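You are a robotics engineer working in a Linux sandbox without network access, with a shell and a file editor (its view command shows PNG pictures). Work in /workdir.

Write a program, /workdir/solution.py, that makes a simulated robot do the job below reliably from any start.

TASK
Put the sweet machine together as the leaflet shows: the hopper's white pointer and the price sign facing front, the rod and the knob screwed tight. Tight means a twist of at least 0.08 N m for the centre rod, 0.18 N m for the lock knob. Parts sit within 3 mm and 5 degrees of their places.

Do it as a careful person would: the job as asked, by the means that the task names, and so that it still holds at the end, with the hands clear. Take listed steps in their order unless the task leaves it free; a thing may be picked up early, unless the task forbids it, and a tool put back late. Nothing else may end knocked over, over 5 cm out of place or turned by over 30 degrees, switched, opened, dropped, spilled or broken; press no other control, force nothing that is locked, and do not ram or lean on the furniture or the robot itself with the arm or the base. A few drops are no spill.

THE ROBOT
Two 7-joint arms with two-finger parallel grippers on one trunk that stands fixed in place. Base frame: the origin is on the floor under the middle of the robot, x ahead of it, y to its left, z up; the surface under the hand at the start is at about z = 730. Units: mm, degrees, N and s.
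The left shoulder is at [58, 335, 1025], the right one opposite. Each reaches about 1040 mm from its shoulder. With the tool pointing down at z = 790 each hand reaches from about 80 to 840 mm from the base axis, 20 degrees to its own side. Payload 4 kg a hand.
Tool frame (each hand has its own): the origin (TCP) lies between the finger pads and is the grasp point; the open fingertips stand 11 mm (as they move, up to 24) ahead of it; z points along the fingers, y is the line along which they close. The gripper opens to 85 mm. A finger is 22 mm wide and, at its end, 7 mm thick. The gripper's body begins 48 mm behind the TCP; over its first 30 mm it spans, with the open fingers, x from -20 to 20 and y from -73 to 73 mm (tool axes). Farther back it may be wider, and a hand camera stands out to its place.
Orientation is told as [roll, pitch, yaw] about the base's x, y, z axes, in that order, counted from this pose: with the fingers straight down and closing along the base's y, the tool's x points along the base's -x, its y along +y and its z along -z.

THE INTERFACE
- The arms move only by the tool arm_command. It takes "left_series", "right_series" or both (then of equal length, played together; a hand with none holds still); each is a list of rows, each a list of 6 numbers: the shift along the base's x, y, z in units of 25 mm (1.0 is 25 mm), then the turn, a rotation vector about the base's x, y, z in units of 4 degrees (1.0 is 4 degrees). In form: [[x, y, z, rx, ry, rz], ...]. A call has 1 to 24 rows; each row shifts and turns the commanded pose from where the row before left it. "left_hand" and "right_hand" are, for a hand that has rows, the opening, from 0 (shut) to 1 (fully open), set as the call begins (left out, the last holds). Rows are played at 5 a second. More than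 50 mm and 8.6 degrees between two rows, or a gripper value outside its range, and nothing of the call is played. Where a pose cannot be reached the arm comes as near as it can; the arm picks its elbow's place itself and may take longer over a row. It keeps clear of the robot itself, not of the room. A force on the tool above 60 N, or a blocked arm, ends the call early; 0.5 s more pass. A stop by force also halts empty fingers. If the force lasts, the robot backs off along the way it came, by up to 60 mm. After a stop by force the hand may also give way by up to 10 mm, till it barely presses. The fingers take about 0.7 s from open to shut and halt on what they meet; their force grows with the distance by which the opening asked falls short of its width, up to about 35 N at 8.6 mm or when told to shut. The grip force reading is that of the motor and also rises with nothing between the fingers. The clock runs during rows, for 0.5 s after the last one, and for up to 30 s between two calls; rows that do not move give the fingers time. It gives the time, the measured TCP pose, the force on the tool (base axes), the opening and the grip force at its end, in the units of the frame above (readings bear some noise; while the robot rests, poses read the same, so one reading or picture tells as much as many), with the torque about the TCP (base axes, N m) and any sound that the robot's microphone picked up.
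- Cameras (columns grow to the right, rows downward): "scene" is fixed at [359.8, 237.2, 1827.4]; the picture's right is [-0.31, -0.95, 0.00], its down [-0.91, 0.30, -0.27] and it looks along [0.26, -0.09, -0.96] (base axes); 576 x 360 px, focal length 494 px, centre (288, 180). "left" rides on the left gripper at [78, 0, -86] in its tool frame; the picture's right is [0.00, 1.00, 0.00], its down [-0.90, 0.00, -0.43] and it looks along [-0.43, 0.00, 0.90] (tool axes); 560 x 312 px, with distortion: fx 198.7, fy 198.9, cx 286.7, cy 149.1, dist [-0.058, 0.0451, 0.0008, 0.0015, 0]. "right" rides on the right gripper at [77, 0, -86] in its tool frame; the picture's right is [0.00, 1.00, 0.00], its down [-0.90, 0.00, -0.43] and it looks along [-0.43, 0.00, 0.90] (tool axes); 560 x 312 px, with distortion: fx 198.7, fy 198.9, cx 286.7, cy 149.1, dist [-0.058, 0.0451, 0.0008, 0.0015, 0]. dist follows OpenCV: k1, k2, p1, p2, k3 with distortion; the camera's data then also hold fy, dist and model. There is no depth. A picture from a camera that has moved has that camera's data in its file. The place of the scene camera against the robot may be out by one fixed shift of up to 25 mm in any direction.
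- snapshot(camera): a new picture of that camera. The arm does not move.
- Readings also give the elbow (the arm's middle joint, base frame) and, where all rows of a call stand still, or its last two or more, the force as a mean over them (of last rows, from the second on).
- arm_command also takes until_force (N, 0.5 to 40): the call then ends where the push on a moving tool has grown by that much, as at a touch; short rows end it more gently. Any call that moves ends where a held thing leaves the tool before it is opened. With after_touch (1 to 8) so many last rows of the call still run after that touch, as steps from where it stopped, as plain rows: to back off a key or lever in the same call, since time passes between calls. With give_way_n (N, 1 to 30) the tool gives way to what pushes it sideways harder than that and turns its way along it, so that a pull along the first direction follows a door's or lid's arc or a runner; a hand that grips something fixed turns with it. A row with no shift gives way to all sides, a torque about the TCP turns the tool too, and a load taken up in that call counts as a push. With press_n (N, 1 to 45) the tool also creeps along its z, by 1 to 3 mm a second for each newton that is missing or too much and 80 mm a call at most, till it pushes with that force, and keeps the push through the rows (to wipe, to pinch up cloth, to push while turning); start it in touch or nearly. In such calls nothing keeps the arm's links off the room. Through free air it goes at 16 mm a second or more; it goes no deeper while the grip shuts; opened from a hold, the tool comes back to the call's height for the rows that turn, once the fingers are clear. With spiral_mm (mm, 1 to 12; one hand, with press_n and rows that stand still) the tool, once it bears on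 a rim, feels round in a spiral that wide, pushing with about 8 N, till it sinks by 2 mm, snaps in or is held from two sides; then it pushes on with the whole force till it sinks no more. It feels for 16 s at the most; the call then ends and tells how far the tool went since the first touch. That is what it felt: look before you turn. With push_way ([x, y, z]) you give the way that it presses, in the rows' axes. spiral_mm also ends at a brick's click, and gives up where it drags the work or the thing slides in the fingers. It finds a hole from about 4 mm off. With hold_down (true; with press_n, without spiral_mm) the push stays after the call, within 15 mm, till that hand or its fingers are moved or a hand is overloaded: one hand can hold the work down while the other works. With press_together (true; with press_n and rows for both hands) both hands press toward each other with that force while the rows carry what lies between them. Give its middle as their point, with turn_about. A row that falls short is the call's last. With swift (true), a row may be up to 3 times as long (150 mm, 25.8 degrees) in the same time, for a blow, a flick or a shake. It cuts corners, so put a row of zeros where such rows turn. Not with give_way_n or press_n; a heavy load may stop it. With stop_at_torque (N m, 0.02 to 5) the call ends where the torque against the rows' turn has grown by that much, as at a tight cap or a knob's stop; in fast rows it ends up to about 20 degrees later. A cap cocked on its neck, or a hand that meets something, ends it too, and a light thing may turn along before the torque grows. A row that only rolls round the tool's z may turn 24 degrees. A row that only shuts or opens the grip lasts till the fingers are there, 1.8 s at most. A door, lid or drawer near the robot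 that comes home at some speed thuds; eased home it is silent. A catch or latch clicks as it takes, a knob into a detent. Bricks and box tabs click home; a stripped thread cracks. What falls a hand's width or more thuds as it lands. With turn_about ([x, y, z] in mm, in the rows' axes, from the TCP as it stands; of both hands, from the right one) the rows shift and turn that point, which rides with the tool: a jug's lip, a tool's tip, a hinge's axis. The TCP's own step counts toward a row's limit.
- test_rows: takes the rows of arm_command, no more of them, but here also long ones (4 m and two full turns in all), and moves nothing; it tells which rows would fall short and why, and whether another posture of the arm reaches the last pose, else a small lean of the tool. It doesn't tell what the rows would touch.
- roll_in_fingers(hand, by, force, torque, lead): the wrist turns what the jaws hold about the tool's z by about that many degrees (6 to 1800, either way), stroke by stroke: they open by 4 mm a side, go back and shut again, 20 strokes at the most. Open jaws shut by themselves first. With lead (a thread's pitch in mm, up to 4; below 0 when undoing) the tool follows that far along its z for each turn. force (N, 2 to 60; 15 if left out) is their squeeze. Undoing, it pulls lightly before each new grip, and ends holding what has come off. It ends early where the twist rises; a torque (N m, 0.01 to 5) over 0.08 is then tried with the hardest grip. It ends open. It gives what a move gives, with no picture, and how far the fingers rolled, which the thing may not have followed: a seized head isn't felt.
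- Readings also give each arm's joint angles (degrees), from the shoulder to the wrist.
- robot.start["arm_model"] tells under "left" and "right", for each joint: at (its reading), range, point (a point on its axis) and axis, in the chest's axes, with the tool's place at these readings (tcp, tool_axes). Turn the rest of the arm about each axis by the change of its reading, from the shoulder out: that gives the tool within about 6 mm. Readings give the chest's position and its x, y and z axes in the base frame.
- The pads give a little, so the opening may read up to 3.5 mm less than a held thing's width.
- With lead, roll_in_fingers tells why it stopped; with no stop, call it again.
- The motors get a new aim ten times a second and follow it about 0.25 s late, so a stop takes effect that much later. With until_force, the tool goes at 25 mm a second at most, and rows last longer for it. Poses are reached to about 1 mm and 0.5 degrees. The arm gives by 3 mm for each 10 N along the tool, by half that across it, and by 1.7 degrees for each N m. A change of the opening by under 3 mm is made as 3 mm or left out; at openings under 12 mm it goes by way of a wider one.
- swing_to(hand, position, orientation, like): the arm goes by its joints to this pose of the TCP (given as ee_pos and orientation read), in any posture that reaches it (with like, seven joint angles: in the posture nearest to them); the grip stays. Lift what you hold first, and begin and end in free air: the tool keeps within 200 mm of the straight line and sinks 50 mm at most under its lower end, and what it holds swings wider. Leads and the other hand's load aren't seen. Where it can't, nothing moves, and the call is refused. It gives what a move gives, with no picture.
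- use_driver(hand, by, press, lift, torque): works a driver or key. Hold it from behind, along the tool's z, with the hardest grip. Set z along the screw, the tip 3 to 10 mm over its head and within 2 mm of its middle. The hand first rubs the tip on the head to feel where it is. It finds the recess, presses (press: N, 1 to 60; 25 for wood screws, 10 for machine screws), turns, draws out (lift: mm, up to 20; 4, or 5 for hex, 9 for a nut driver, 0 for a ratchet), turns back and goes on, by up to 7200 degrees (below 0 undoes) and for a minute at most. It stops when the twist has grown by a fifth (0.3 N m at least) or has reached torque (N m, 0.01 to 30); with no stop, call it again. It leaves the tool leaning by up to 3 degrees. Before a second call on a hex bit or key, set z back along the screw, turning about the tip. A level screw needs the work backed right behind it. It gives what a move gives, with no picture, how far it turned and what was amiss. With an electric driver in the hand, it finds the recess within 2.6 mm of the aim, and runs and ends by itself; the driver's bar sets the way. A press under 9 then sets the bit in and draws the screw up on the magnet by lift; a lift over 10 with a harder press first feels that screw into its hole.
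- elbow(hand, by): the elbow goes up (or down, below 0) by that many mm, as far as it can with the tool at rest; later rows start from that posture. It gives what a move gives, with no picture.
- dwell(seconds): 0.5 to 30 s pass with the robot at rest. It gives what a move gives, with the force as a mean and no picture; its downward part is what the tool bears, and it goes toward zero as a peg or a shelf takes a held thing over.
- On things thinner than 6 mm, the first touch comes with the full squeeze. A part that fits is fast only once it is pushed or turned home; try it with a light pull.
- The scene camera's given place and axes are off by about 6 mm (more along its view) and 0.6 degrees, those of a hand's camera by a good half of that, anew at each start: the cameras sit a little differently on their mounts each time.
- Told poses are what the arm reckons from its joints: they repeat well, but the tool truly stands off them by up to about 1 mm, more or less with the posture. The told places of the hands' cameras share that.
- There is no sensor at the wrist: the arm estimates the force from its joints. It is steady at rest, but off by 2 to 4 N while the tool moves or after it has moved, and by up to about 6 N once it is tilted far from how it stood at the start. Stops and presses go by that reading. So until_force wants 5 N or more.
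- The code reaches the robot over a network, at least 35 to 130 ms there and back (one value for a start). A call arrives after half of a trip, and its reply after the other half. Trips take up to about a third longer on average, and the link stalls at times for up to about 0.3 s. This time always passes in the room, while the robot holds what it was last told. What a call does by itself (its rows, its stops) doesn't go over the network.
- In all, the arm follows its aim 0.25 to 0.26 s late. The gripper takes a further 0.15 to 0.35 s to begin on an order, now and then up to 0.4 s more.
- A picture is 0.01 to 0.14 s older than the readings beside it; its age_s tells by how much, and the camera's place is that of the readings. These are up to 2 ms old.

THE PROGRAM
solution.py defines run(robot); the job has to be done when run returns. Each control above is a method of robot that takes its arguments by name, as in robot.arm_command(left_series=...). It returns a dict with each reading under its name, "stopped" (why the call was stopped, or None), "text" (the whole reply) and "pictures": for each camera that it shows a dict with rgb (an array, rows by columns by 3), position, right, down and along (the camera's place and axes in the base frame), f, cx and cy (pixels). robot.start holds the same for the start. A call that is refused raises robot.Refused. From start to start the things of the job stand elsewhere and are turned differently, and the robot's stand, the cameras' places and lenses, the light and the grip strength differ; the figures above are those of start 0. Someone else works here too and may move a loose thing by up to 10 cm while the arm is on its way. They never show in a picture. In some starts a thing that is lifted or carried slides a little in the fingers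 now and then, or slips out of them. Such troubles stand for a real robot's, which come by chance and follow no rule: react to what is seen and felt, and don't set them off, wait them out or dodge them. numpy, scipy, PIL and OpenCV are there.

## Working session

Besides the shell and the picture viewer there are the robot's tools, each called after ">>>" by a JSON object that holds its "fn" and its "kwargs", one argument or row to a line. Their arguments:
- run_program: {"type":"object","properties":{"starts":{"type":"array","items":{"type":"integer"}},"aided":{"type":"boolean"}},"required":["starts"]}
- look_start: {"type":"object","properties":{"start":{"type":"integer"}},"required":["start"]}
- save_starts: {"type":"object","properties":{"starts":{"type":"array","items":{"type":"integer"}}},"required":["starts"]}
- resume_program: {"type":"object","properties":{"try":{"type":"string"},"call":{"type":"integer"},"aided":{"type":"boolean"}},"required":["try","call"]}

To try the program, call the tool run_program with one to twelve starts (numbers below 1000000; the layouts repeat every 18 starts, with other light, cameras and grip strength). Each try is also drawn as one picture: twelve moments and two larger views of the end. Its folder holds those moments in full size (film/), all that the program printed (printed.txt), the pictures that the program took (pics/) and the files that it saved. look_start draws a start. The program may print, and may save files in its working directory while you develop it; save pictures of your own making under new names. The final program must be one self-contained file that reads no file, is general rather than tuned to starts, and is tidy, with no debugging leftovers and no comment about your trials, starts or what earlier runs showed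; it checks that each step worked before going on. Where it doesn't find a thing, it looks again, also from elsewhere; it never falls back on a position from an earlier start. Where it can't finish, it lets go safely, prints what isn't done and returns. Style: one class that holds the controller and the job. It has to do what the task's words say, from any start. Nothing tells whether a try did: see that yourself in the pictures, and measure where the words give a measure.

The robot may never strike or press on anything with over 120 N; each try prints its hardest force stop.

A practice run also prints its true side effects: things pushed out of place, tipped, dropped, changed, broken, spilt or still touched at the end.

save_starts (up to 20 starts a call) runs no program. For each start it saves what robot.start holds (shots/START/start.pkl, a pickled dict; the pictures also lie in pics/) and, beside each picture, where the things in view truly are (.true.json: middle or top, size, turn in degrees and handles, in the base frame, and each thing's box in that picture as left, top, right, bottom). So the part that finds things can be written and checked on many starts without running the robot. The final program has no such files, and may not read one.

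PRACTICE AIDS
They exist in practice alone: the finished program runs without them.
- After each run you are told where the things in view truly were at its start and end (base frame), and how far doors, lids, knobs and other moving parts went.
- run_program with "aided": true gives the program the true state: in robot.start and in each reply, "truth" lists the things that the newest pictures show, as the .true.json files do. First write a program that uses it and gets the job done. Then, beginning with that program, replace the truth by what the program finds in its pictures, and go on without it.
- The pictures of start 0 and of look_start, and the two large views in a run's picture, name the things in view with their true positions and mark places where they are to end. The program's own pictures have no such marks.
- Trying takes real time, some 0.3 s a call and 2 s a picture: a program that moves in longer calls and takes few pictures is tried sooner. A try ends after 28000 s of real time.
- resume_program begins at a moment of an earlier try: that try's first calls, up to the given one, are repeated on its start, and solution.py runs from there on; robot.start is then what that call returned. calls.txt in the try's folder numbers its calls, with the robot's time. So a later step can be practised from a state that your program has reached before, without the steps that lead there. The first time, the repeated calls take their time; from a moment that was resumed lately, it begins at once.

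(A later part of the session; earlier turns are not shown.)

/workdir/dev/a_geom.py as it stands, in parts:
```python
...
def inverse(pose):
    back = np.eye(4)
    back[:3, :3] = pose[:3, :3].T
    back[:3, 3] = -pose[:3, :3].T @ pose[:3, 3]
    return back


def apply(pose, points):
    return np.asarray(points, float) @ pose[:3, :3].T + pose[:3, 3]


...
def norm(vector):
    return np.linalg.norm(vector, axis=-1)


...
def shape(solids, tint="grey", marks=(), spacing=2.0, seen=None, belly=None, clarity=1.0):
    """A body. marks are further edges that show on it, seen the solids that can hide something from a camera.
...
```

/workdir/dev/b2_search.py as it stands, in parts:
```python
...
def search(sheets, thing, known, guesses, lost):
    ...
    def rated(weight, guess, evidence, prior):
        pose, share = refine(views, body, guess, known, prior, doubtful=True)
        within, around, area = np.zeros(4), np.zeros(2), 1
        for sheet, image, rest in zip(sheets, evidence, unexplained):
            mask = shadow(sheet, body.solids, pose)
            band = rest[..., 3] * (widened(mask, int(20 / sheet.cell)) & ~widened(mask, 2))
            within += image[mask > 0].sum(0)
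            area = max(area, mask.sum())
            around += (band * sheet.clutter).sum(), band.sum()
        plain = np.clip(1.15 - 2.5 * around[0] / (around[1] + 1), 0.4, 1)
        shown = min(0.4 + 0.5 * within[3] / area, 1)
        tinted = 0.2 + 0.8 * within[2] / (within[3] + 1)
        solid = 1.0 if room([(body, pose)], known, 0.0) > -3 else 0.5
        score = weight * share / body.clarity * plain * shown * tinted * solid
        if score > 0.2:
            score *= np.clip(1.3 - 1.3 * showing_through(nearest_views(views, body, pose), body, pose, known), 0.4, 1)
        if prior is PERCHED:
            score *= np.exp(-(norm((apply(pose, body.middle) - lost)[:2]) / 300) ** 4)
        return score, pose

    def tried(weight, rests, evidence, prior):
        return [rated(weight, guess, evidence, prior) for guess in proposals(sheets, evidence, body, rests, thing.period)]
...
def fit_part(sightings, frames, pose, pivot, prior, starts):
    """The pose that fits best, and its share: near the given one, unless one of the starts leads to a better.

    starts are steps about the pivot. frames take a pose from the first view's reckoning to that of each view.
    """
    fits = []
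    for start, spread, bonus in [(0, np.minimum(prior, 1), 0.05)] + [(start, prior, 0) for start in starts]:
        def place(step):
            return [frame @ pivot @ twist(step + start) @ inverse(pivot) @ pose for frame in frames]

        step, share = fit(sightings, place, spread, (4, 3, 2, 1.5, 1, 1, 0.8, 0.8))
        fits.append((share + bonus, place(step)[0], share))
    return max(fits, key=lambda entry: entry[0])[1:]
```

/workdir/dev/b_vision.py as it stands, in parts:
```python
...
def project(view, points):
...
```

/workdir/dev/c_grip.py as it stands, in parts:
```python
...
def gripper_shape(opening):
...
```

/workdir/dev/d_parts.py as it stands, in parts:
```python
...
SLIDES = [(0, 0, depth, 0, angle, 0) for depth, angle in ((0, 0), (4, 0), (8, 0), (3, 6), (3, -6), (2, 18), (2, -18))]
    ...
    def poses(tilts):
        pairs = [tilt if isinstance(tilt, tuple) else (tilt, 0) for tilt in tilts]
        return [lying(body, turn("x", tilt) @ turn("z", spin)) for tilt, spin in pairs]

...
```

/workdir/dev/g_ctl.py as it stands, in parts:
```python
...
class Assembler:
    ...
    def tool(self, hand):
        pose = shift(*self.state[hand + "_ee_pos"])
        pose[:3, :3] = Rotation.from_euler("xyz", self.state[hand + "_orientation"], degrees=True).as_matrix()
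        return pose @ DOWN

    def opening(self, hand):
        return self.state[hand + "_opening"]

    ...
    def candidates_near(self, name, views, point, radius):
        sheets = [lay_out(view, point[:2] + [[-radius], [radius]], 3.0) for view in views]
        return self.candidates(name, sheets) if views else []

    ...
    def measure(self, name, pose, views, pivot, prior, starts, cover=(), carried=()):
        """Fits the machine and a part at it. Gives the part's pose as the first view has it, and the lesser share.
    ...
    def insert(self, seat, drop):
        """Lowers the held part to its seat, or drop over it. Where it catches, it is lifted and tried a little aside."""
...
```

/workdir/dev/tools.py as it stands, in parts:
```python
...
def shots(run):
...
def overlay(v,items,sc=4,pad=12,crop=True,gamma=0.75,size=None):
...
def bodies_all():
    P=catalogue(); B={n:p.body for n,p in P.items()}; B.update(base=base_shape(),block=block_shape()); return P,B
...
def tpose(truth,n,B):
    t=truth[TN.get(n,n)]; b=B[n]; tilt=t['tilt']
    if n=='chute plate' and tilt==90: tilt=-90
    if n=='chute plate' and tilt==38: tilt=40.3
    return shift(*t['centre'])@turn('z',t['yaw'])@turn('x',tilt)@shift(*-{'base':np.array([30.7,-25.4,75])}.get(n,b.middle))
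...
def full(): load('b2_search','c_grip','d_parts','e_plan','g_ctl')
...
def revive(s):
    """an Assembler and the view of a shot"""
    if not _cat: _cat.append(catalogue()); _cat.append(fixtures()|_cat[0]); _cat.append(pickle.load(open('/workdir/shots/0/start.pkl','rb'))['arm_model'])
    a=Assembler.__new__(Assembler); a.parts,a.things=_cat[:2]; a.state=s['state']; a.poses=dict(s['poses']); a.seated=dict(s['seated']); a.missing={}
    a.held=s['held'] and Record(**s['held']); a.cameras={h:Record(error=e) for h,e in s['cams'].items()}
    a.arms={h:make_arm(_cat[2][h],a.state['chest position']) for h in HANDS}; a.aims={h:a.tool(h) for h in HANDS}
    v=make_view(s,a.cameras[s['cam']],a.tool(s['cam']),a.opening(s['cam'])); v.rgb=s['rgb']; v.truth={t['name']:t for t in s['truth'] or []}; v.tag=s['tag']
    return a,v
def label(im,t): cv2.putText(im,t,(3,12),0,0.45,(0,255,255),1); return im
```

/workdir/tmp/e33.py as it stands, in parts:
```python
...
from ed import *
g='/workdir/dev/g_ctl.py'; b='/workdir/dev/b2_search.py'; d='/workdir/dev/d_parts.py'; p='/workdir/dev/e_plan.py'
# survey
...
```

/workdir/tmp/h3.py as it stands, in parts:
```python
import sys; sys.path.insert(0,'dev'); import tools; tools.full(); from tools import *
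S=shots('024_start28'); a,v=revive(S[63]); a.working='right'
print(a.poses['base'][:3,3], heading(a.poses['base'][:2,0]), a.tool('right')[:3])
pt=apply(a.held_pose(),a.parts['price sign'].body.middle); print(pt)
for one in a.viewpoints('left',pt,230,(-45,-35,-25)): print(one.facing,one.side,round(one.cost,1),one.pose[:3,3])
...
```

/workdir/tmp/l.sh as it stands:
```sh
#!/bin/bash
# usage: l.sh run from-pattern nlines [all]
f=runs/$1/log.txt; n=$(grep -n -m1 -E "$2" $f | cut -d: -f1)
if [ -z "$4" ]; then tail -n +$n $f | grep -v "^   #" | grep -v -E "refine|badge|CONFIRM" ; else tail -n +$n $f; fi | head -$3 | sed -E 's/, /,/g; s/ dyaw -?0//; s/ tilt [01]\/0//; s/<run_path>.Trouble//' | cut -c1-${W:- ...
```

View /workdir/tmp/o.png

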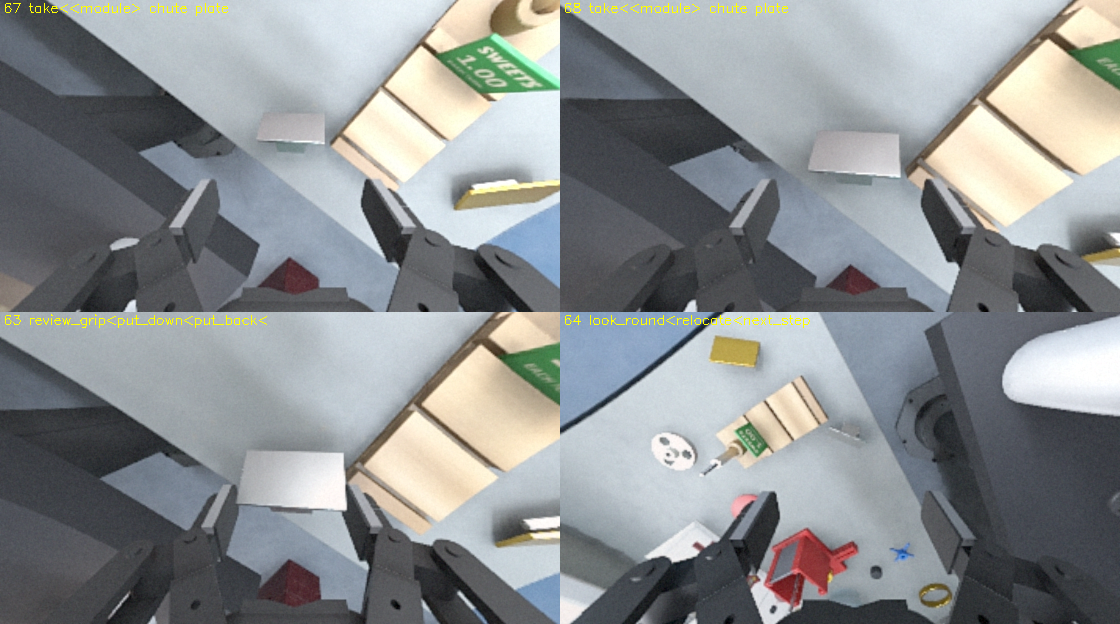

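```bash
cd /workdir; export OMP_NUM_THREADS=1; cat > tmp/s1.py <<'E'
import sys; sys.path.insert(0,'dev'); import tools; tools.full(); from tools import *
src=open('dev/b2_search.py').read().replace("        return score, pose\n\n    def tried","        if DBG and score>0.1: print(f'   w{weight} share {share:.2f} plain {plain:.2f} shown {shown:.2f} tint {tinted:.2f} solid {solid} -> {score:.2f}',np.int32(apply(pose,body.middle)))\n        return score, pose\n\n    def tried")
exec(src,vars(tools)); tools.DBG=True
P,B=bodies_all()
def case(run,ids,name='price sign',radius=210,fix=True):
    S=shots(run); V=[revive(S[i])[1] for i in ids]; a=revive(S[ids[-1]])[0]; T={}
    for s in S[:ids[-1]+1]: T.update({t['name']:t for t in s['truth'] or []})
    a.ghosts=[]; tp=tpose(T,name,B); a.poses.pop(name,None); a.missing[name]=tp
    if fix: a.poses['block']=tpose(T,'block',B)
    print(run,ids,T[name]['centre'])
    f=a.candidates_near(name,V,apply(tp,B[name].middle),radius); print([(round(s,2),np.int32(apply(p,B[name].middle)).tolist()) for s,p in f[:3]])
case('024_start28',(65,66,67)); case('024_start28',(68,69,70),radius=120); case('024_start26',(84,85,86)); case('024_start26',(87,88,89),radius=120)
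E
python tmp/s1.py | grep -v "w1.0.*, *7[345][0-9]\]" | head -50
```

```text
024_start28 (65, 66, 67) [547.0, -275.0, 768.0]
   w1.25 share 0.42 plain 0.83 shown 1.00 tint 0.50 solid 1.0 -> 0.12 [ 551 -299  767]
   w1.0 share 0.48 plain 1.00 shown 1.00 tint 0.77 solid 0.5 -> 0.19 [ 549 -275  767]
   w0.88 share 0.69 plain 1.00 shown 1.00 tint 0.20 solid 1.0 -> 0.12 [ 499 -150  736]
   w0.88 share 0.69 plain 1.00 shown 1.00 tint 0.20 solid 1.0 -> 0.12 [ 499 -150  736]
   w0.88 share 0.67 plain 1.00 shown 1.00 tint 0.26 solid 1.0 -> 0.15 [ 534 -313  747]
[(np.float64(0.19), [549, -275, 767]), (np.float64(0.15), [534, -313, 747]), (np.float64(0.12), [551, -299, 767])]
024_start28 (68, 69, 70) [547.0, -275.0, 768.0]
   w1.25 share 0.36 plain 0.86 shown 1.00 tint 0.46 solid 1.0 -> 0.18 [ 551 -303  767]
   w1.0 share 0.48 plain 1.00 shown 1.00 tint 0.76 solid 1.0 -> 0.30 [ 547 -275  768]
[(np.float64(0.3), [547, -275, 768]), (np.float64(0.18), [551, -303, 767]), (np.float64(0.09), [526, -296, 745])]
024_start26 (84, 85, 86) [482.0, -457.0, 768.0]
   w1.25 share 0.55 plain 1.00 shown 1.00 tint 0.80 solid 1.0 -> 0.49 [ 480 -457  767]
   w1.0 share 0.53 plain 1.00 shown 1.00 tint 0.75 solid 1.0 -> 0.39 [ 481 -457  767]
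   w0.88 share 0.69 plain 1.00 shown 1.00 tint 0.36 solid 0.5 -> 0.11 [ 461 -469  748]
   w0.88 share 0.65 plain 1.00 shown 1.00 tint 0.39 solid 0.5 -> 0.11 [ 461 -451  748]
   w0.88 share 0.66 plain 1.00 shown 1.00 tint 0.39 solid 0.5 -> 0.11 [ 461 -451  748]
   w0.88 share 0.53 plain 1.00 shown 1.00 tint 0.48 solid 0.5 -> 0.11 [ 468 -451  743]
   w0.88 share 0.63 plain 1.00 shown 1.00 tint 0.40 solid 0.5 -> 0.11 [ 462 -452  742]
   w0.88 share 0.64 plain 1.00 shown 1.00 tint 0.38 solid 0.5 -> 0.11 [ 458 -445  743]
[(np.float64(0.49), [480, -457, 767]), (np.float64(0.39), [481, -457, 767]), (np.float64(0.11), [461, -451, 748])]
024_start26 (87, 88, 89) [482.0, -457.0, 768.0]
   w1.25 share 0.58 plain 1.00 shown 1.00 tint 0.80 solid 1.0 -> 0.59 [ 480 -457  767]
   w1.0 share 0.59 plain 1.00 shown 1.00 tint 0.78 solid 1.0 -> 0.46 [ 481 -457  767]
[(np.float64(0.59), [480, -457, 767]), (np.float64(0.46), [481, -457, 767]), (np.float64(0.08), [432, -581, 731])]
```

```bash
cd /workdir; rm -rf dev_bak1; cp -r dev dev_bak4; cat runs/024_start22/printed.txt | cut -c1-160; W=170 tmp/l.sh 024_start22 "PLAN price sign" 95 | grep -v MACHINE
```

```text
chute plate: it slipped from the fingers; trying again
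  found chute plate 465 -434 743 err [0.3, -0.4, 0.1] dyaw -1 tilt 90/90
coin plate: it is the other way round; trying again
  found coin plate 491 -180 739 err [-0.1, 0.6, -0.7] dyaw -180 tilt 128/53
coin plate: the fingers miss it; trying again
  found coin plate 489 -186 739 err [0.6, 0.3, -0.9] dyaw 180 tilt 128/53
coin plate: it is the other way round; trying again
  found coin plate 491 -180 739 err [-0.0, 0.3, -0.8] dyaw 0 tilt 127/126
centre rod: the fingers miss it; trying again
  found centre rod 635 -397 789 err [14.9, 402.2, -51.8] dyaw -0 tilt 90/0
centre rod: there is no way to go on with it; trying again
  found centre rod 635 -397 789 err [0.3, 0.4, 0.3] dyaw -0 tilt 0/0
globe: it slipped from the fingers; trying again
  found globe 805 532 777 err [-1.6, -0.1, 0.9] dyaw 0 tilt 1/0
The sweet machine is together.
pecks {'price s': 12, 'coin pl': 4} pics 274 cpu 298
PLAN price sign right legs 1  w 3 call 297
  PIC 68 right take<<module> price sign
  PIC 69 right take<<module> price sign
  PIC 70 right look_aside<measure_held<insert<put_in price sign
  PIC 71 right measure_held<insert<put_in price sign
  PIC 72 left look_from<measure_held<insert<put_in price sign
  MEASURE price sign 0.78 step [-0.1,-0.4,7.2,0.6,0.7,1.8] err [1.1,-0.5,0.3] dyaw -2 | seen off [0.8,1.1,19.5,0.6,-0.5,-1.5] TRUE off [1.3,-0.4,19.0] yaw 1 tilt 0
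  LOWER price sign left 12.2 tried [-0.3,-0.7,12.2,-0.1,-0.3,-0.1] F [-0.8,0.0,2.1]
  LOWER price sign left 10.7 tried [1.1,1.1,10.7,0.3,-0.1,-0.1] F [0.4,-1.3,1.9]
  PIC 73 right measure_held<insert<put_in price sign
  MEASURE price sign 0.73 step [-0.3,-0.0,-0.2,-0.0,-0.0,0.2] err [0.7,0.2,0.0] dyaw -2 tilt 0/1 | seen off [0.6,0.7,14.2,0.2,0.0,0.0] TRUE off [1.3,-0.4,14.0] yaw 2 tilt
  LOWER price sign left 12.5 tried [1.4,-0.1,12.5,-0.0,0.0,-0.3] F [-0.1,-0.2,1.0]
  LOWER price sign left 12.2 tried [-0.0,0.4,12.2,-0.1,0.1,-0.1] F [0.0,0.3,1.2]
  LOWER price sign left 11.5 tried [-1.0,0.7,11.5,0.3,-0.1,0.0] F [1.5,-1.4,1.2]
  LOWER price sign left 12.5 tried [-1.8,-1.1,12.5,-0.4,0.1,0.0] F [-0.2,0.5,1.2]
  LOWER price sign left 12.1 tried [0.8,0.8,12.1,0.2,0.0,0.5] F [-0.3,-0.2,1.7]
  PIC 74 right look_aside<measure_held<insert<put_in price sign
  PIC 75 right measure_held<insert<put_in price sign
  PIC 76 left look_from<measure_held<insert<put_in price sign
  MEASURE price sign 0.77 step [0.2,-0.2,0.5,-0.6,-0.2,-0.6] err [0.5,0.5,-0.1] dyaw -2 tilt 1/1 | seen off [1.2,0.5,26.2,-0.5,0.2,1.2] TRUE off [2.3,-0.4,26.0] yaw 3 til
  LOWER price sign left 11.4 tried [-1.5,0.4,11.4,0.0,0.0,-0.0] F [-1.2,0.2,0.0]
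  LOWER price sign left 11.6 tried [0.6,-0.3,11.6,0.0,0.0,0.5] F [0.3,-0.5,1.8]
  LOWER price sign left 11.9 tried [-0.2,-0.7,11.9,-0.3,-0.2,0.9] F [-0.8,-0.4,0.4]
  LOWER price sign left 12.0 tried [2.0,0.9,12.0,0.0,0.0,0.1] F [-1.6,-0.7,1.8]
  LOWER price sign left 0.3 tried [-0.9,0.2,0.3,-0.4,-0.1,-0.7] F [0.3,-0.3,2.3]
  PIC 77 right measure_held<insert<put_in price sign
  MEASURE price sign 0.69 step [0.1,0.1,-0.1,-0.1,0.1,0.0] err [0.5,0.4,0.1] dyaw -2 tilt 1/1 | seen off [-0.5,0.4,0.1,-0.5,-0.2,-0.7] TRUE off [0.3,-0.5,0.0] yaw 1 tilt 
  PIC 78 right check<put_in price sign
  PIC 79 right look_from<check<put_in price sign
  MEASURE price sign 0.68 step [-1.0,0.3,-0.9,0.4,-0.3,-0.1] err [0.3,1.1,-0.9] dyaw -1 | seen off [-1.2,-0.1,-0.9,0.4,-0.3,-0.2] TRUE off [0.3,-0.5,0.0] yaw 1 tilt 0
CHECK price sign True TRUE off [0.3,-0.5,0.0] yaw 1 tilt 0
PLAN coin plate left legs 2  w 65 call 435
  PIC 80 left take<<module> coin plate
  PIC 81 left take<<module> coin plate
  PIC 82 left review_grip<put_down coin plate
  REVIEW [-0.1,0.2,0.3,-0.2,0.5,-0.0] err [-0.6,-0.3,1.0] tilt 52/52
  LOWER coin plate left 0.4 tried [100.6,-92.4,-48.2,40.1,42.7,86.4] F [0.7,-2.5,1.3]
PLAN coin plate right legs 1  w 65 call 468
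  PIC 83 right take<<module> coin plate
  PIC 84 right take<<module> coin plate
TROUBLE : it is the other way round
  PIC 85 right look_round<relocate<next_step coin plate
  PIC 86 right look_round<relocate<next_step coin plate
  PIC 87 right look_round<relocate<next_step coin plate
  CAND coin plate [(0.7,[490,-179,738],127),(0.69,[490,-179,738],126),(0.31,[491,-174,738],90),(0.3,[489,-180,738],90)]
  PIC 88 right look_round<decide<relocate<next_step coin plate
  PIC 89 right look_round<decide<relocate<next_step coin plate
  PIC 90 right look_round<decide<relocate<next_step coin plate
  CAND coin plate [(0.61,[490,-179,738],128),(0.59,[490,-179,737],127),(0.29,[491,-176,738],90),(0.29,[491,-176,738],90)]
DECIDE coin plate True err [-0.1,0.6,-0.7] dyaw -180 tilt 128/53
PLAN coin plate left legs 2  w 65 call 501
  PIC 91 left take<<module> coin plate
  PIC 92 left take<<module> coin plate
TROUBLE : the fingers miss it
  PIC 93 right look_round<relocate<next_step coin plate
  PIC 94 right look_round<relocate<next_step coin plate
  PIC 95 right look_round<relocate<next_step coin plate
  CAND coin plate [(0.54,[489,-186,738],128),(0.53,[489,-186,738],126),(0.31,[488,-185,738],90),(0.31,[488,-185,738],90)]
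  PIC 96 right look_round<decide<relocate<next_step coin plate
  PIC 97 right look_round<decide<relocate<next_step coin plate
  PIC 98 right look_round<decide<relocate<next_step coin plate
  CAND coin plate [(0.57,[489,-185,738],128),(0.54,[489,-185,737],127),(0.29,[489,-181,738],90),(0.28,[489,-181,738],90)]
DECIDE coin plate True err [0.6,0.3,-0.9] dyaw 180 tilt 128/53
PLAN coin plate left legs 2  w 65 call 542
  PIC 99 left take<<module> coin plate
  PIC 100 left take<<module> coin plate
  PIC 101 left review_grip<put_down coin plate
  REVIEW [-0.2,0.1,0.2,-0.0,0.7,0.1] err [-0.5,-0.4,-0.9] dyaw 180 tilt 52/129
  LOWER coin plate left 0.0 tried [101.1,-92.2,-48.6,39.8,42.3,86.4] F [-0.1,-0.9,1.5]
PLAN coin plate right legs 1  w 65 call 568
  PIC 102 right take<<module> coin plate
  PIC 103 right take<<module> coin plate
TROUBLE : it is the other way round
  PIC 104 right look_round<relocate<next_step coin plate
  PIC 105 right look_round<relocate<next_step coin plate
  PIC 106 right look_round<relocate<next_step coin plate
  CAND coin plate [(0.57,[490,-180,738],126),(0.57,[490,-180,738],126),(0.34,[489,-180,738],90),(0.34,[489,-180,738],90)]
  PIC 107 right look_round<decide<relocate<next_step coin plate
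  PIC 108 right look_round<decide<relocate<next_step coin plate
  PIC 109 right look_round<decide<relocate<next_step coin plate
  CAND coin plate [(0.56,[490,-179,738],127),(0.56,[490,-179,738],126),(0.3,[491,-178,738],90),(0.29,[491,-177,738],90)]
DECIDE coin plate True err [-0.0,0.3,-0.8] tilt 127/126
PLAN coin plate left legs 2  w 65 call 601
  PIC 110 left take<<module> coin plate
  PIC 111 left take<<module> coin plate
  PIC 112 left review_grip<put_down coin plate
  REVIEW [0.4,0.3,0.6,-0.2,1.3,0.2] err [-0.6,0.7,-0.6] tilt 52/51
```

```bash
cd /workdir; export OMP_NUM_THREADS=1; for r in 024_start22 024_start27; do awk '/PLAN coin plate/{f=1} /CHECK coin plate/{f=0} f' runs/$r/log.txt | grep -E "badge|PIC|TROUBLE|DECIDE" | sed -E 's/^ +//; s/PIC ([0-9]+) .*/p\1/; s/badge //; s/TROUBLE.*: (.*)/[\1]/; s/DECIDE.*dyaw/D/' | tr '\n' ' '; echo; echo; done; cat > tmp/ov2.py <<'E'
"""crops round a part: usage ov2.py RUN "(ids)" name"""
import sys; sys.path.insert(0,'dev'); import tools; tools.full(); from tools import *
P,B=bodies_all(); ims=[]; name=sys.argv[-1]
for run,ids in zip(sys.argv[1:-1:2],sys.argv[2:-1:2]):
  S=shots(run)
  for i in eval(ids):
    a,v=revive(S[i]); T={}
    for s in S[:i+1]: T.update({t['name']:t for t in s['truth'] or []})
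    c=np.array(T[name]['centre'],float); p=project(v,c); r=int(v.focal[0]*50/norm(c-v.told[:3,3]))+2
    im=cv2.getRectSubPix(np.uint8(255*(v.rgb[:,:,::-1]/255)**0.9),(2*r,2*r),tuple(map(float,p)))
    ims.append(label(cv2.resize(im,(280,280),interpolation=cv2.INTER_CUBIC),f"{run[-2:]}:{i} t{T[name]['tilt']}"))
while len(ims)%4: ims.append(ims[0]*0)
cv2.imwrite('tmp/o.png',np.vstack([np.hstack(ims[k:k+4]) for k in range(0,len(ims),4)]))
E
python tmp/ov2.py 024_start22 "(80,81,83,84,88,89,91,92,102,103)" "coin plate"
```

```text
p80 0.00 0.00 p81 0.00 0.00 p82 p83 0.00 0.00 p84 -0.04 0.00 [it is the other way round] p85 p86 p87 0.00 0.00 p88 p89 p90 0.00 0.00 D -180 tilt 128/53 p91 0.00 0.00 p92 0.00 0.00 [the fingers miss it] p93 p94 p95 0.00 0.00 p96 p97 p98 0.00 0.00 D 180 tilt 128/53 p99 0.00 0.00 p100 0.00 0.00 p101 p102 0.00 0.00 p103 -0.03 0.00 [it is the other way round] p104 p105 p106 0.00 0.00 p107 p108 p109 0.00 0.00 D 0 tilt 127/126 p110 0.00 0.00 p111 0.00 0.00 p112 p113 0.00 0.00 p114 0.07 0.00 p115 p116 p117 0.14 0.00 p118 p119 p120 0.13 0.00 0.13 

p77 0.00 0.00 p78 0.00 0.00 p79 p80 -0.04 0.00 [it is the other way round] p81 p82 0.00 0.00 p83 -0.05 0.00 [it is the other way round] p84 p85 p86 0.00 0.00 p87 p88 p89 0.00 0.00 D 0 tilt 127/126 p90 0.00 0.00 p91 0.00 0.00 p92 p93 0.00 0.00 p94 0.13 0.00 p95 p96 p97 0.15 0.00 p98 p99 p100 0.11 0.00 0.11 
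```

View /workdir/tmp/o.png

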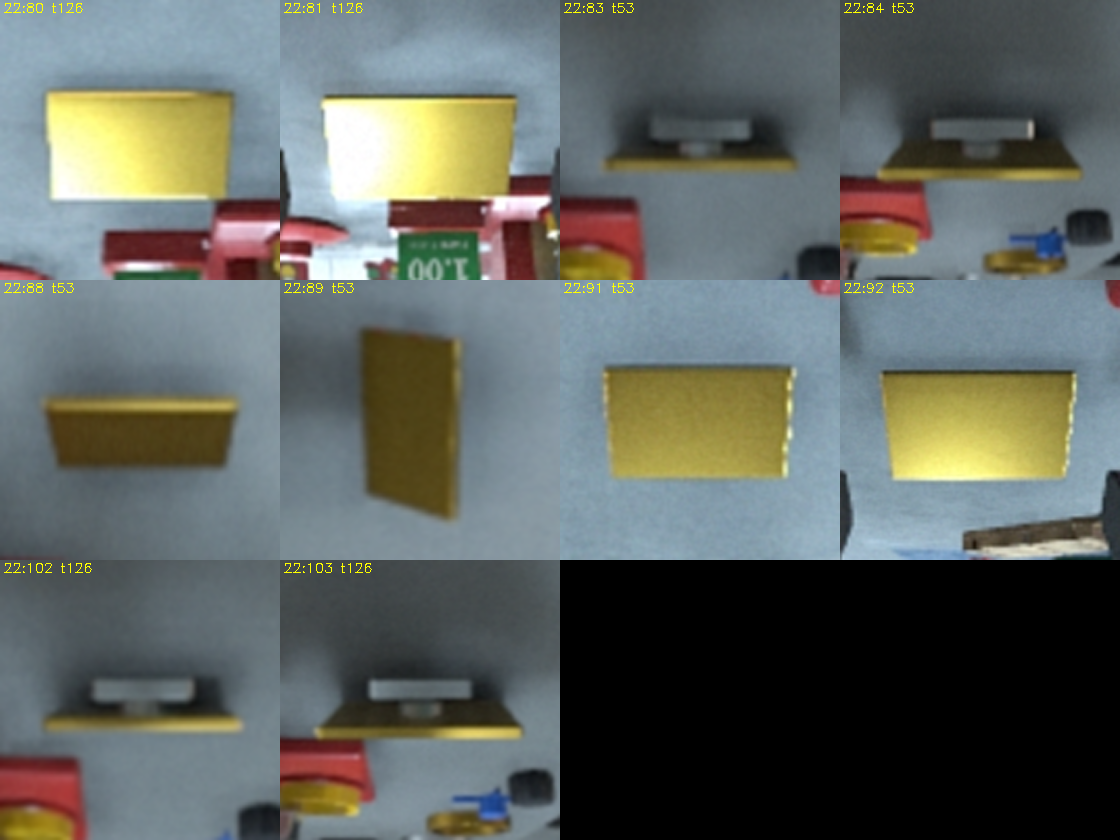

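```bash
cd /workdir; export OMP_NUM_THREADS=1; python tmp/ov2.py 024_start27 "(79,80,81,83,93,94,97,100)" 024_start22 "(113,114,117,120)" "coin plate"; cut -c1-150 runs/024_start27/printed.txt
```

```text
price sign: it does not sit right; trying again
coin plate: it is the other way round; trying again
coin plate: it is the other way round; trying again
  found coin plate 488 91 739 err [-0.1, -0.4, -0.5] dyaw 0 tilt 127/126
globe: it slipped from the fingers; trying again
  found globe 618 625 777 err [0.7, 3.7, 0.9] dyaw -0 tilt 180/180
globe: it is not where it was; trying again
globe: it is not where it was; trying again
  found globe 623 626 777 err [-0.4, 0.9, 0.7] dyaw -0 tilt 180/180
globe: it is not where it was; trying again
globe: it is not where it was; trying again
  found globe 624 626 777 err [0.6, -0.5, 1.0] dyaw -0 tilt 179/180
The sweet machine is together.
pecks {'price s': 3, 'coin pl': 3, 'hopper': 4, 'centre ': 5, 'globe': 3, 'small r': 9} pics 221 cpu 194
```

View /workdir/tmp/o.png

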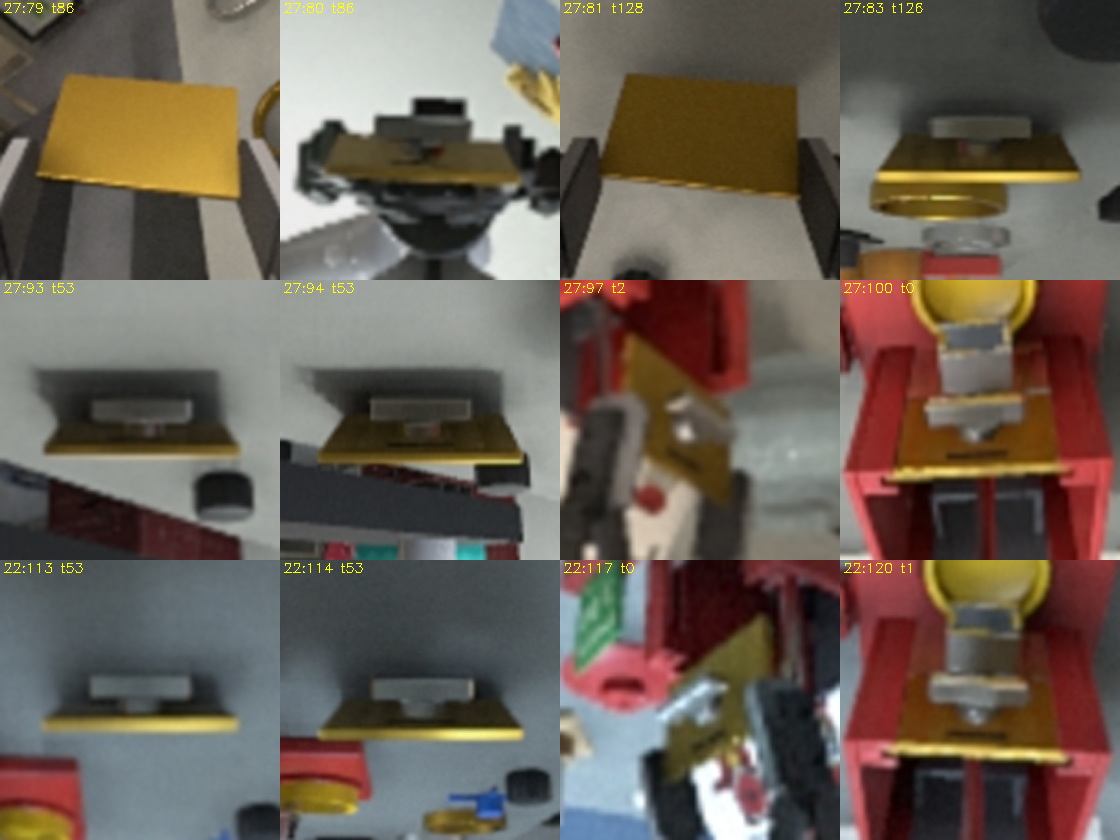

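```bash
cd /workdir; awk '/PIC 91 /,/TROUBLE/' runs/024_start22/log.txt | grep -v -E "badge|refine" | cut -c1-190; awk '/PLAN centre rod/{f=1} f{print} /DECIDE centre/{if(f)exit}' runs/024_start22/log.txt | grep -v -E "badge|refine" | cut -c1-190 | grep -v "n=[0-9]*  ->" | head -32
```

```text
  PIC 91 left take<<module> coin plate
  CONFIRM<  coin plate err [-0.1, 0.6, -0.7] dyaw -180 tilt 128/53
  CONFIRM coin plate err [-0.5, 1.6, -0.7] dyaw -180 tilt 128/53
   #506 t=871.3 l arm_c n=1 {'left_hand': 0.91} -> [490.2, -124.3, 825.1] F[0.9, -0.5, -0.2] M[-0.18, -0.02, -0.02] o=77.2 q=[45, 48, 22, 94, -77, 48, -62]  
   #507 t=874.7 l arm_c n=14 {'until_force': 10} -> [490.4, -156.6, 782.1] F[1.4, -0.6, 0.7] M[-0.17, 0.12, -0.07] o=77.2 q=[47, 54, 21, 91, -83, 46, -60]  
  PIC 92 left take<<module> coin plate
  CONFIRM<  coin plate err [-0.5, 1.6, -0.7] dyaw -180 tilt 128/53
  CONFIRM coin plate err [-0.5, 1.3, -0.3] dyaw -180 tilt 128/53
   #510 t=876.6 l arm_c n=1 {'until_force': 12} -> [490.5, -158.2, 782.2] F[0.2, -0.2, 0.8] M[-0.07, -0.03, 0.17] o=77.2 q=[47, 53, 20, 91, -84, 45, -59]  
   #512 t=878.3 l arm_c n=1 {'until_force': 12} -> [490.0, -156.5, 782.3] F[1.1, -1.3, -0.3] M[-0.07, 0.02, -0.07] o=77.2 q=[46, 54, 20, 91, -83, 46, -59]  
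   #514 t=882.5 l arm_c n=13 {'until_force': 8} -> [490.6, -172.4, 763.1] F[0.5, -0.4, 1.4] M[-0.08, -0.08, 0.03] o=77.2 q=[47, 56, 19, 89, -85, 44, -58]  
   #516 t=884.7 l arm_c n=1 {'left_hand': 0.61} -> [491.3, -172.3, 764.9] F[0.9, -0.7, 2.5] M[-0.12, -0.1, 0.06] o=52.4 q=[47, 56, 19, 89, -85, 44, -58]  
TROUBLE <run_path>.Trouble: the fingers miss it
PLAN centre rod right legs 2  w 15 call 845
  PIC 149 right take<<module> centre rod
  CONFIRM<  centre rod err [219.5, -186.9, -51.7] dyaw -0 tilt 90/0
  CONFIRM centre rod err [218.7, -184.0, -51.8] dyaw -0 tilt 90/0
   #851 t=1480.9 r arm_c n=1 {'right_hand': 0.32} -> [849.8, -562.4, 832.8] F[-0.7, 0.8, 1.2] M[-0.05, 0.03, -0.02] o=27.5 q=[-4, 66, 28, 43, -22, 46, 19]  
   #852 t=1484.3 r arm_c n=14 {'until_force': 10} -> [871.7, -575.5, 784.0] F[-1.0, 0.3, 1.4] M[0.08, 0.2, 0.16] o=27.5 q=[-6, 74, 29, 33, -22, 47, 16]  
  PIC 150 right take<<module> centre rod
  CONFIRM<  centre rod err [218.7, -184.0, -51.8] dyaw -0 tilt 90/0
  CONFIRM centre rod err [217.5, -184.2, -51.9] dyaw -0 tilt 90/0
   #855 t=1486.2 r arm_c n=1 {'until_force': 12} -> [872.2, -575.4, 784.0] F[-0.2, 0.2, 0.9] M[0.08, 0.07, -0.01] o=27.5 q=[-7, 74, 28, 32, -22, 48, 16]  
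   #857 t=1490.4 r arm_c n=13 {'until_force': 8} -> [882.5, -581.6, 760.7] F[-0.4, 0.3, 0.5] M[0.11, 0.12, 0.08] o=27.5 q=[-9, 79, 28, 25, -23, 50, 15]  
   #859 t=1492.2 r arm_c n=1 {'until_force': 12} -> [881.2, -582.0, 762.2] F[0.0, 0.2, 0.5] M[0.11, 0.04, -0.27] o=27.5 q=[-8, 78, 28, 26, -22, 50, 15]  
   #861 t=1493.9 r arm_c n=1 {'until_force': 12} -> [882.7, -581.4, 761.9] F[0.4, 0.4, 0.4] M[-0.06, 0.15, -0.04] o=27.5 q=[-8, 78, 29, 27, -22, 49, 14]  
   #863 t=1496.3 r arm_c n=1 {'right_hand': 0.02} -> [882.6, -581.4, 761.7] F[0.4, 0.4, 0.4] M[-0.03, 0.14, -0.02] o=1.3 q=[-8, 78, 29, 27, -22, 49, 14]  
TROUBLE <run_path>.Trouble: the fingers miss it
   #865 t=1498.5 r arm_c n=1 {'right_hand': 0.18} -> [882.6, -581.4, 761.7] F[0.3, 0.5, 0.3] M[-0.07, 0.12, -0.02] o=15.1 q=[-8, 78, 29, 27, -22, 49, 14]  
   #866 t=1501.5 r arm_c n=12 {'until_force': 15} -> [857.4, -565.6, 814.3] F[0.1, -1.3, 0.6] M[0.04, 0.13, 0.01] o=15.1 q=[-4, 69, 29, 41, -23, 45, 18]  
   #869 t=1507.3 r arm_c n=1 {'right_hand': 1.0} -> [772.0, -536.2, 969.4] F[-0.4, 1.1, 1.6] M[-0.15, 0.05, -0.11] o=84.8 q=[3, 46, 36, 63, -25, 47, -1]  
  PIC 151 right look_round<relocate<next_step centre rod
  PIC 152 right look_round<relocate<next_step centre rod
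  PIC 153 right look_round<relocate<next_step centre rod
  CAND centre rod [(0.38, [720, -745, 737], 90), (0.36, [702, -585, 737], 90), (0.35, [697, -585, 737], 90), (0.35, [950, -585, 737], 90)]
  PIC 154 right look_round<decide<relocate<next_step centre rod
  PIC 155 right look_round<decide<relocate<next_step centre rod
  PIC 156 right look_round<decide<relocate<next_step centre rod
  CAND centre rod [(0.18, [676, -705, 737], 90), (0.16, [714, -744, 737], 90), (0.15, [676, -705, 742], 91), (0.15, [650, -706, 737], 90)]
   #889 t=1547.0 r elbow n=0 {'hand': 'right', 'by': 200} -> [682.4, -597.7, 879.1] F[-0.4, -0.7, 0.6] M[0.06, -0.04, -0.1] o=84.8 q=[-23, 54, 11, 51, -18, 70, -115]  {'right hand out of rea
  PIC 157 right look_round<decide<relocate<next_step centre rod
  PIC 158 right look_round<decide<relocate<next_step centre rod
  PIC 159 right look_round<decide<relocate<next_step centre rod
  CAND centre rod [(0.3, [640, -586, 736], 90), (0.3, [698, -586, 737], 90), (0.3, [682, -586, 737], 90), (0.29, [715, -586, 737], 90)]
  PIC 160 right look_round<decide<relocate<next_step centre rod
```

```bash
cd /workdir; W=200 tmp/l.sh 024_start27 "PLAN price sign" 42 | grep -v MACHINE | sed 's/price sign//g' | head -32; echo; W=200 tmp/l.sh 024_start38 "PLAN centre rod" 62 | grep -v MACHINE | sed 's/centre rod//g; s/ F \[.*//' | cut -c1-190 | head -52
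```

```text
PLAN  right legs 1  w 3 call 259
  PIC 60 right take<<module> 
  PIC 61 right take<<module> 
  PIC 62 right look_aside<measure_held<insert<put_in 
  PIC 63 right measure_held<insert<put_in 
  MEASURE  0.75 step [1.3,0.1,9.2,0.4,-3.4,0.6] err [1.3,-2.5,-9.1] dyaw -1 tilt 3/0 | seen off [4.4,-1.8,19.3,-0.1,-3.3,-0.3] TRUE off [2.6,-2.6,28.0] yaw 0 tilt 0
  LOWER  left 1.8 tried [-0.2,-0.5,1.8,0.1,-0.0,-0.2] F [-0.2,-0.3,0.9]
  PIC 64 right measure_held<insert<put_in 
  MEASURE  0.69 step [-0.2,0.2,-0.1,0.2,-0.0,-0.0] err [0.4,-2.0,-9.5] tilt 0/3 | seen off [0.1,-0.4,1.6,-0.1,-0.1,-0.1] TRUE off [-1.2,-0.3,11.0] yaw 0 tilt 3
  PIC 65 right check<put_in 
  PIC 66 right look_from<check<put_in 
  MEASURE  0.71 step [-0.5,-0.3,-0.0,-0.0,-0.2,0.1] err [0.5,2.7,-5.2] tilt 0/15 | seen off [-0.7,-0.2,-0.1,-0.0,-0.2,0.0] TRUE off [2.8,-0.6,5.0] yaw 0 tilt 15
  PIC 67 right look_from<check<put_in 
  PIC 68 right look_from<check<put_in 
  PIC 69 right look_from<check<put_in 
  MEASURE  0.70 step [-2.2,-0.1,4.6,0.2,10.2,0.1] err [0.8,-1.3,-1.0] tilt 10/15 | seen off [3.2,-0.1,4.1,0.2,10.2,0.1] TRUE off [2.8,-0.6,5.0] yaw 0 tilt 15
CHECK  False TRUE off [2.8,-0.6,5.0] yaw 0 tilt 15
TROUBLE : it does not sit right
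PLAN  right legs 1  w 3 call 314
  PIC 70 right take<<module> 
  PIC 71 right take<<module> 
  PIC 72 right look_aside<measure_held<insert<put_in 
  PIC 73 right measure_held<insert<put_in 
  MEASURE  0.73 step [-0.1,0.3,-0.0,0.3,0.2,0.2] err [1.0,1.0,2.1] dyaw -1 tilt 0/1 | seen off [-0.1,-0.9,27.2,-0.3,0.3,-0.3] TRUE off [1.7,-1.5,25.0] yaw 0 tilt 1
  LOWER  left 13.6 tried [0.8,0.2,13.6,0.2,-0.2,0.0] F [-2.3,-0.1,1.2]
  LOWER  left 2.2 tried [-0.6,0.1,2.2,-0.1,0.3,-0.2] F [-0.5,-0.2,0.7]
  PIC 74 right measure_held<insert<put_in 
  MEASURE  0.68 step [0.7,0.0,0.3,0.8,-0.1,-0.1] err [0.5,2.0,1.7] tilt 1/1 | seen off [-1.2,-0.3,1.8,-0.9,0.2,-0.0] TRUE off [1.8,-0.5,0.0] yaw 0 tilt 1
  PIC 75 right check<put_in 
  PIC 76 right look_from<check<put_in 

PLAN  right legs 1  w 14 call 590
  PIC 117 right take<<module> 
  PIC 118 right take<<module> 
  PIC 119 right look_aside<measure_held<insert<put_in 
  PIC 120 right measure_held<insert<put_in 
  PIC 121 left look_from<measure_held<insert<put_in 
  MEASURE  0.51 step [-4.3,-0.2,7.1,-0.4,9.2,-0.3] err [-1.1,-1.1,-7.4] tilt 9/0 | seen off [0.2,0.2,17.6,-12.3,-2.3,-149.2] TRUE off [-0.5,-1.3,25.2] yaw -152 tilt 0
  LOWER  left 2.3 tried [-2.7,3.7,2.3,-0.0,0.1,-149.9]
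  LOWER  left 2.4 tried [-0.7,0.0,2.4,-0.3,0.0,-150.4]
  LOWER  left 2.6 tried [0.1,0.9,2.6,-0.2,0.1,-149.9]
  LOWER  left 2.6 tried [0.2,-0.3,2.6,0.2,-0.3,-149.9]
  LOWER  left 2.5 tried [1.4,0.9,2.5,0.1,0.3,-149.8]
  LOWER  left 2.2 tried [-1.3,-1.2,2.2,0.1,0.1,-150.4]
  LOWER  left 2.8 tried [1.0,-0.4,2.8,0.1,0.3,-150.3]
  LOWER  left 2.1 tried [-0.8,-1.3,2.1,-0.1,0.2,-149.8]
  LOWER  left 2.2 tried [-2.2,-0.4,2.2,-0.3,-0.4,-149.9]
  LOWER  left 2.5 tried [1.8,0.6,2.5,-0.1,0.2,-149.8]
  LOWER  left 2.3 tried [-1.0,0.7,2.3,0.0,-0.2,-150.1]
  LOWER  left 2.4 tried [-0.4,-2.0,2.4,0.0,-0.2,-150.1]
  LOWER  left 2.4 tried [0.9,2.0,2.4,0.0,-0.2,-150.1]
  LOWER  left 2.4 tried [2.5,2.3,2.4,-0.1,0.4,-149.7]
  LOWER  left 2.2 tried [0.2,-1.4,2.2,-0.1,0.4,-149.7]
  LOWER  left 2.1 tried [-2.4,-1.1,2.1,-0.0,0.1,-150.0]
  LOWER  left 2.4 tried [0.5,0.3,2.4,-0.3,-0.1,-150.0]
  LOWER  left 2.4 tried [2.7,1.3,2.4,-0.3,-0.1,-150.0]
  LOWER  left 2.0 tried [-1.8,-1.9,2.0,0.4,0.2,-149.9]
  LOWER  left 2.3 tried [1.6,-0.5,2.3,-0.1,-0.3,-150.0]
  LOWER  left 2.3 tried [-0.5,1.6,2.3,-0.1,-0.3,-150.0]
  LOWER  left 2.1 tried [-1.0,-0.7,2.1,-0.6,-0.0,-149.9]
  LOWER  left 2.1 tried [-2.2,0.9,2.1,-0.2,-0.2,-150.0]
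  LOWER  left 2.5 tried [3.4,0.2,2.5,0.2,0.2,-150.0]
  LOWER  left 1.6 tried [-3.3,-1.7,1.6,0.1,0.1,-150.0]
  LOWER  left 2.4 tried [2.0,1.8,2.4,-0.1,0.2,-150.2]
  LOWER  left 2.2 tried [1.8,0.2,2.2,-0.3,-0.1,-150.0]
  LOWER  left 2.1 tried [1.9,-1.6,2.1,0.3,-0.5,-149.9]
  LOWER  left 1.7 tried [-3.8,-1.0,1.7,-0.3,-0.1,-150.0]
TROUBLE : it does not go in
  PIC 122 right review_grip<put_down<put_back<get_clear 
  REVIEW [-0.3,-0.4,-0.3,-0.3,0.5,0.1] err [1.6,2.0,-7.8] tilt 1/9
  LOWER  left 12.3 tried [107.3,331.9,-121.3,0.2,-0.2,72.2]
  LOWER  left 12.2 tried [107.0,333.0,-121.4,0.5,0.1,72.2]
  LOWER  left 12.5 tried [107.0,330.4,-121.1,0.6,0.1,72.2]
  LOWER  left 12.7 tried [105.7,331.8,-120.9,0.5,0.1,71.7]
  LOWER  left 11.9 tried [107.8,332.6,-121.7,0.5,-0.1,72.2]
  LOWER  left 12.2 tried [108.8,331.6,-121.4,0.2,-0.3,72.2]
  LOWER  left 12.4 tried [105.9,332.4,-121.2,0.6,-0.0,72.1]
  LOWER  left 12.5 tried [105.6,330.5,-121.1,0.6,-0.0,72.1]
  LOWER  left 11.8 tried [108.4,333.9,-121.8,0.5,-0.1,72.2]
  LOWER  left 12.6 tried [105.1,331.0,-121.0,0.6,-0.0,72.1]
  LOWER  left 11.8 tried [108.6,333.3,-121.8,0.6,-0.0,72.1]
  LOWER  left 12.5 tried [108.3,329.9,-121.1,0.2,-0.3,72.2]
  PIC 123 right look_round<relocate<next_step 
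```

```bash
cd /workdir; export OMP_NUM_THREADS=1; cat > tmp/mh.py <<'E'
"""replay measure_held: mh.py RUN own helper|- aside|-"""
import sys; sys.path.insert(0,'dev'); import tools; tools.full(); from tools import *
src=open('dev/b2_search.py').read().replace("        fits.append((share + bonus","        print('   ',start,np.round(step+start,1),round(share,3))\n        fits.append((share + bonus")
exec(src,vars(tools))
P,B=bodies_all(); S=shots(sys.argv[1]); ids=[None if x=='-' else int(x) for x in sys.argv[2:5]]
a,own=revive(S[ids[0]]); held=a.held; tool=a.tool(held.hand)
def other(i):
    v=revive(S[i])[1]; v.camera=a.cameras[S[i]['cam']]; return v
views=[own]+[other(i) for i in ids[1:2] if i]; carried=[other(i) for i in ids[2:] if i]
cover=[(gripper_shape(round(a.opening(held.hand))),tool)]
pose,share=a.measure(held.name,tool@held.offset,views,tool,(3,0.7,3,1.5,4,2.5),SLIDES,cover,carried)
ims=[]
for v in views+carried:
    f=v.tool@inverse(tool) if v in carried else np.eye(4); c=cover*(v.camera is not own.camera)
    im=overlay(v,[(B[held.name],f@tool@held.offset,c),(B[held.name],f@pose,c)],size=370,pad=20)
    o=np.zeros((372,372,3),np.uint8); o[:im.shape[0],:im.shape[1]]=im[:372,:372]; ims.append(o)
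cv2.imwrite('tmp/o.png',np.hstack(ims))
E
python tmp/mh.py 024_start27 63 - 62; cp tmp/o.png tmp/a.png; python tmp/mh.py 024_start38 120 121 119; python - <<'E'
import cv2,numpy as np
a,b=cv2.imread('/workdir/tmp/a.png'),cv2.imread('/workdir/tmp/o.png'); a=np.pad(a,((0,0),(0,b.shape[1]-a.shape[1]),(0,0))); cv2.imwrite('/workdir/tmp/o.png',np.vstack([a,b]))
E
```

```text
    0 [-0.4  0.2 -0.2  0.3  0.4  0.3] 0.884
    (0, 0, 0, 0, 0, 0) [-1.7  0.2 -0.7  0.3  2.1  0.3] 0.923
    (0, 0, 4, 0, 0, 0) [-1.2  0.2  3.7  0.3  0.4  0.4] 0.937
    (0, 0, 8, 0, 0, 0) [ 1.3  0.1  9.2  0.4 -3.4  0.6] 0.948
    (0, 0, 3, 0, 6, 0) [-3.2  0.2  2.2  0.3  3.2  0.5] 0.938
    (0, 0, 3, 0, -6, 0) [-0.5  0.2  2.4  0.3 -0.3  0.4] 0.938
    (0, 0, 2, 0, 18, 0) [ 0.2  0.1  3.3 -0.2 19.6  0.3] 0.65
    (0, 0, 2, 0, -18, 0) [ -1.2   0.1   1.    0.2 -15.2   0.8] 0.851
    0 [ 0.  -0.2  0.2  0.1  0.3 -0.1] 0.412
    (0, 0, 0, 0, 0, 0) [-3.6 -0.2  4.8 -0.3  4.4 -1.2] 0.473
    (0, 0, 4, 0, 0, 0) [-2.9 -0.2  6.9 -0.   3.2 -1.2] 0.449
    (0, 0, 8, 0, 0, 0) [-0.8 -0.2  9.8  0.5  0.7 -0.3] 0.392
    (0, 0, 3, 0, 6, 0) [-4.3 -0.2  7.1 -0.4  9.2 -0.3] 0.506
    (0, 0, 3, 0, -6, 0) [-1.  -0.4  5.2  1.2 -1.  -0.7] 0.441
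    (0, 0, 2, 0, 18, 0) [-1.1 -0.3  4.8 -0.1 18.5 -0.9] 0.464
    (0, 0, 2, 0, -18, 0) [ -1.8  -0.5   5.9   1.4 -12.6   0.2] 0.408Traceback (most recent call last):
  File "/workdir/tmp/mh.py", line 14, in <module>
    f=v.tool@inverse(tool) if v in carried else np.eye(4); c=cover*(v.camera is not own.camera)
                              ^^^^^^^^^^^^
ValueError: The truth value of an array with more than one element is ambiguous. Use a.any() or a.all()
Traceback (most recent call last):
  File "/workdir/tmp/mh.py", line 14, in <module>
    f=v.tool@inverse(tool) if v in carried else np.eye(4); c=cover*(v.camera is not own.camera)
                              ^^^^^^^^^^^^
ValueError: The truth value of an array with more than one element is ambiguous. Use a.any() or a.all()
```

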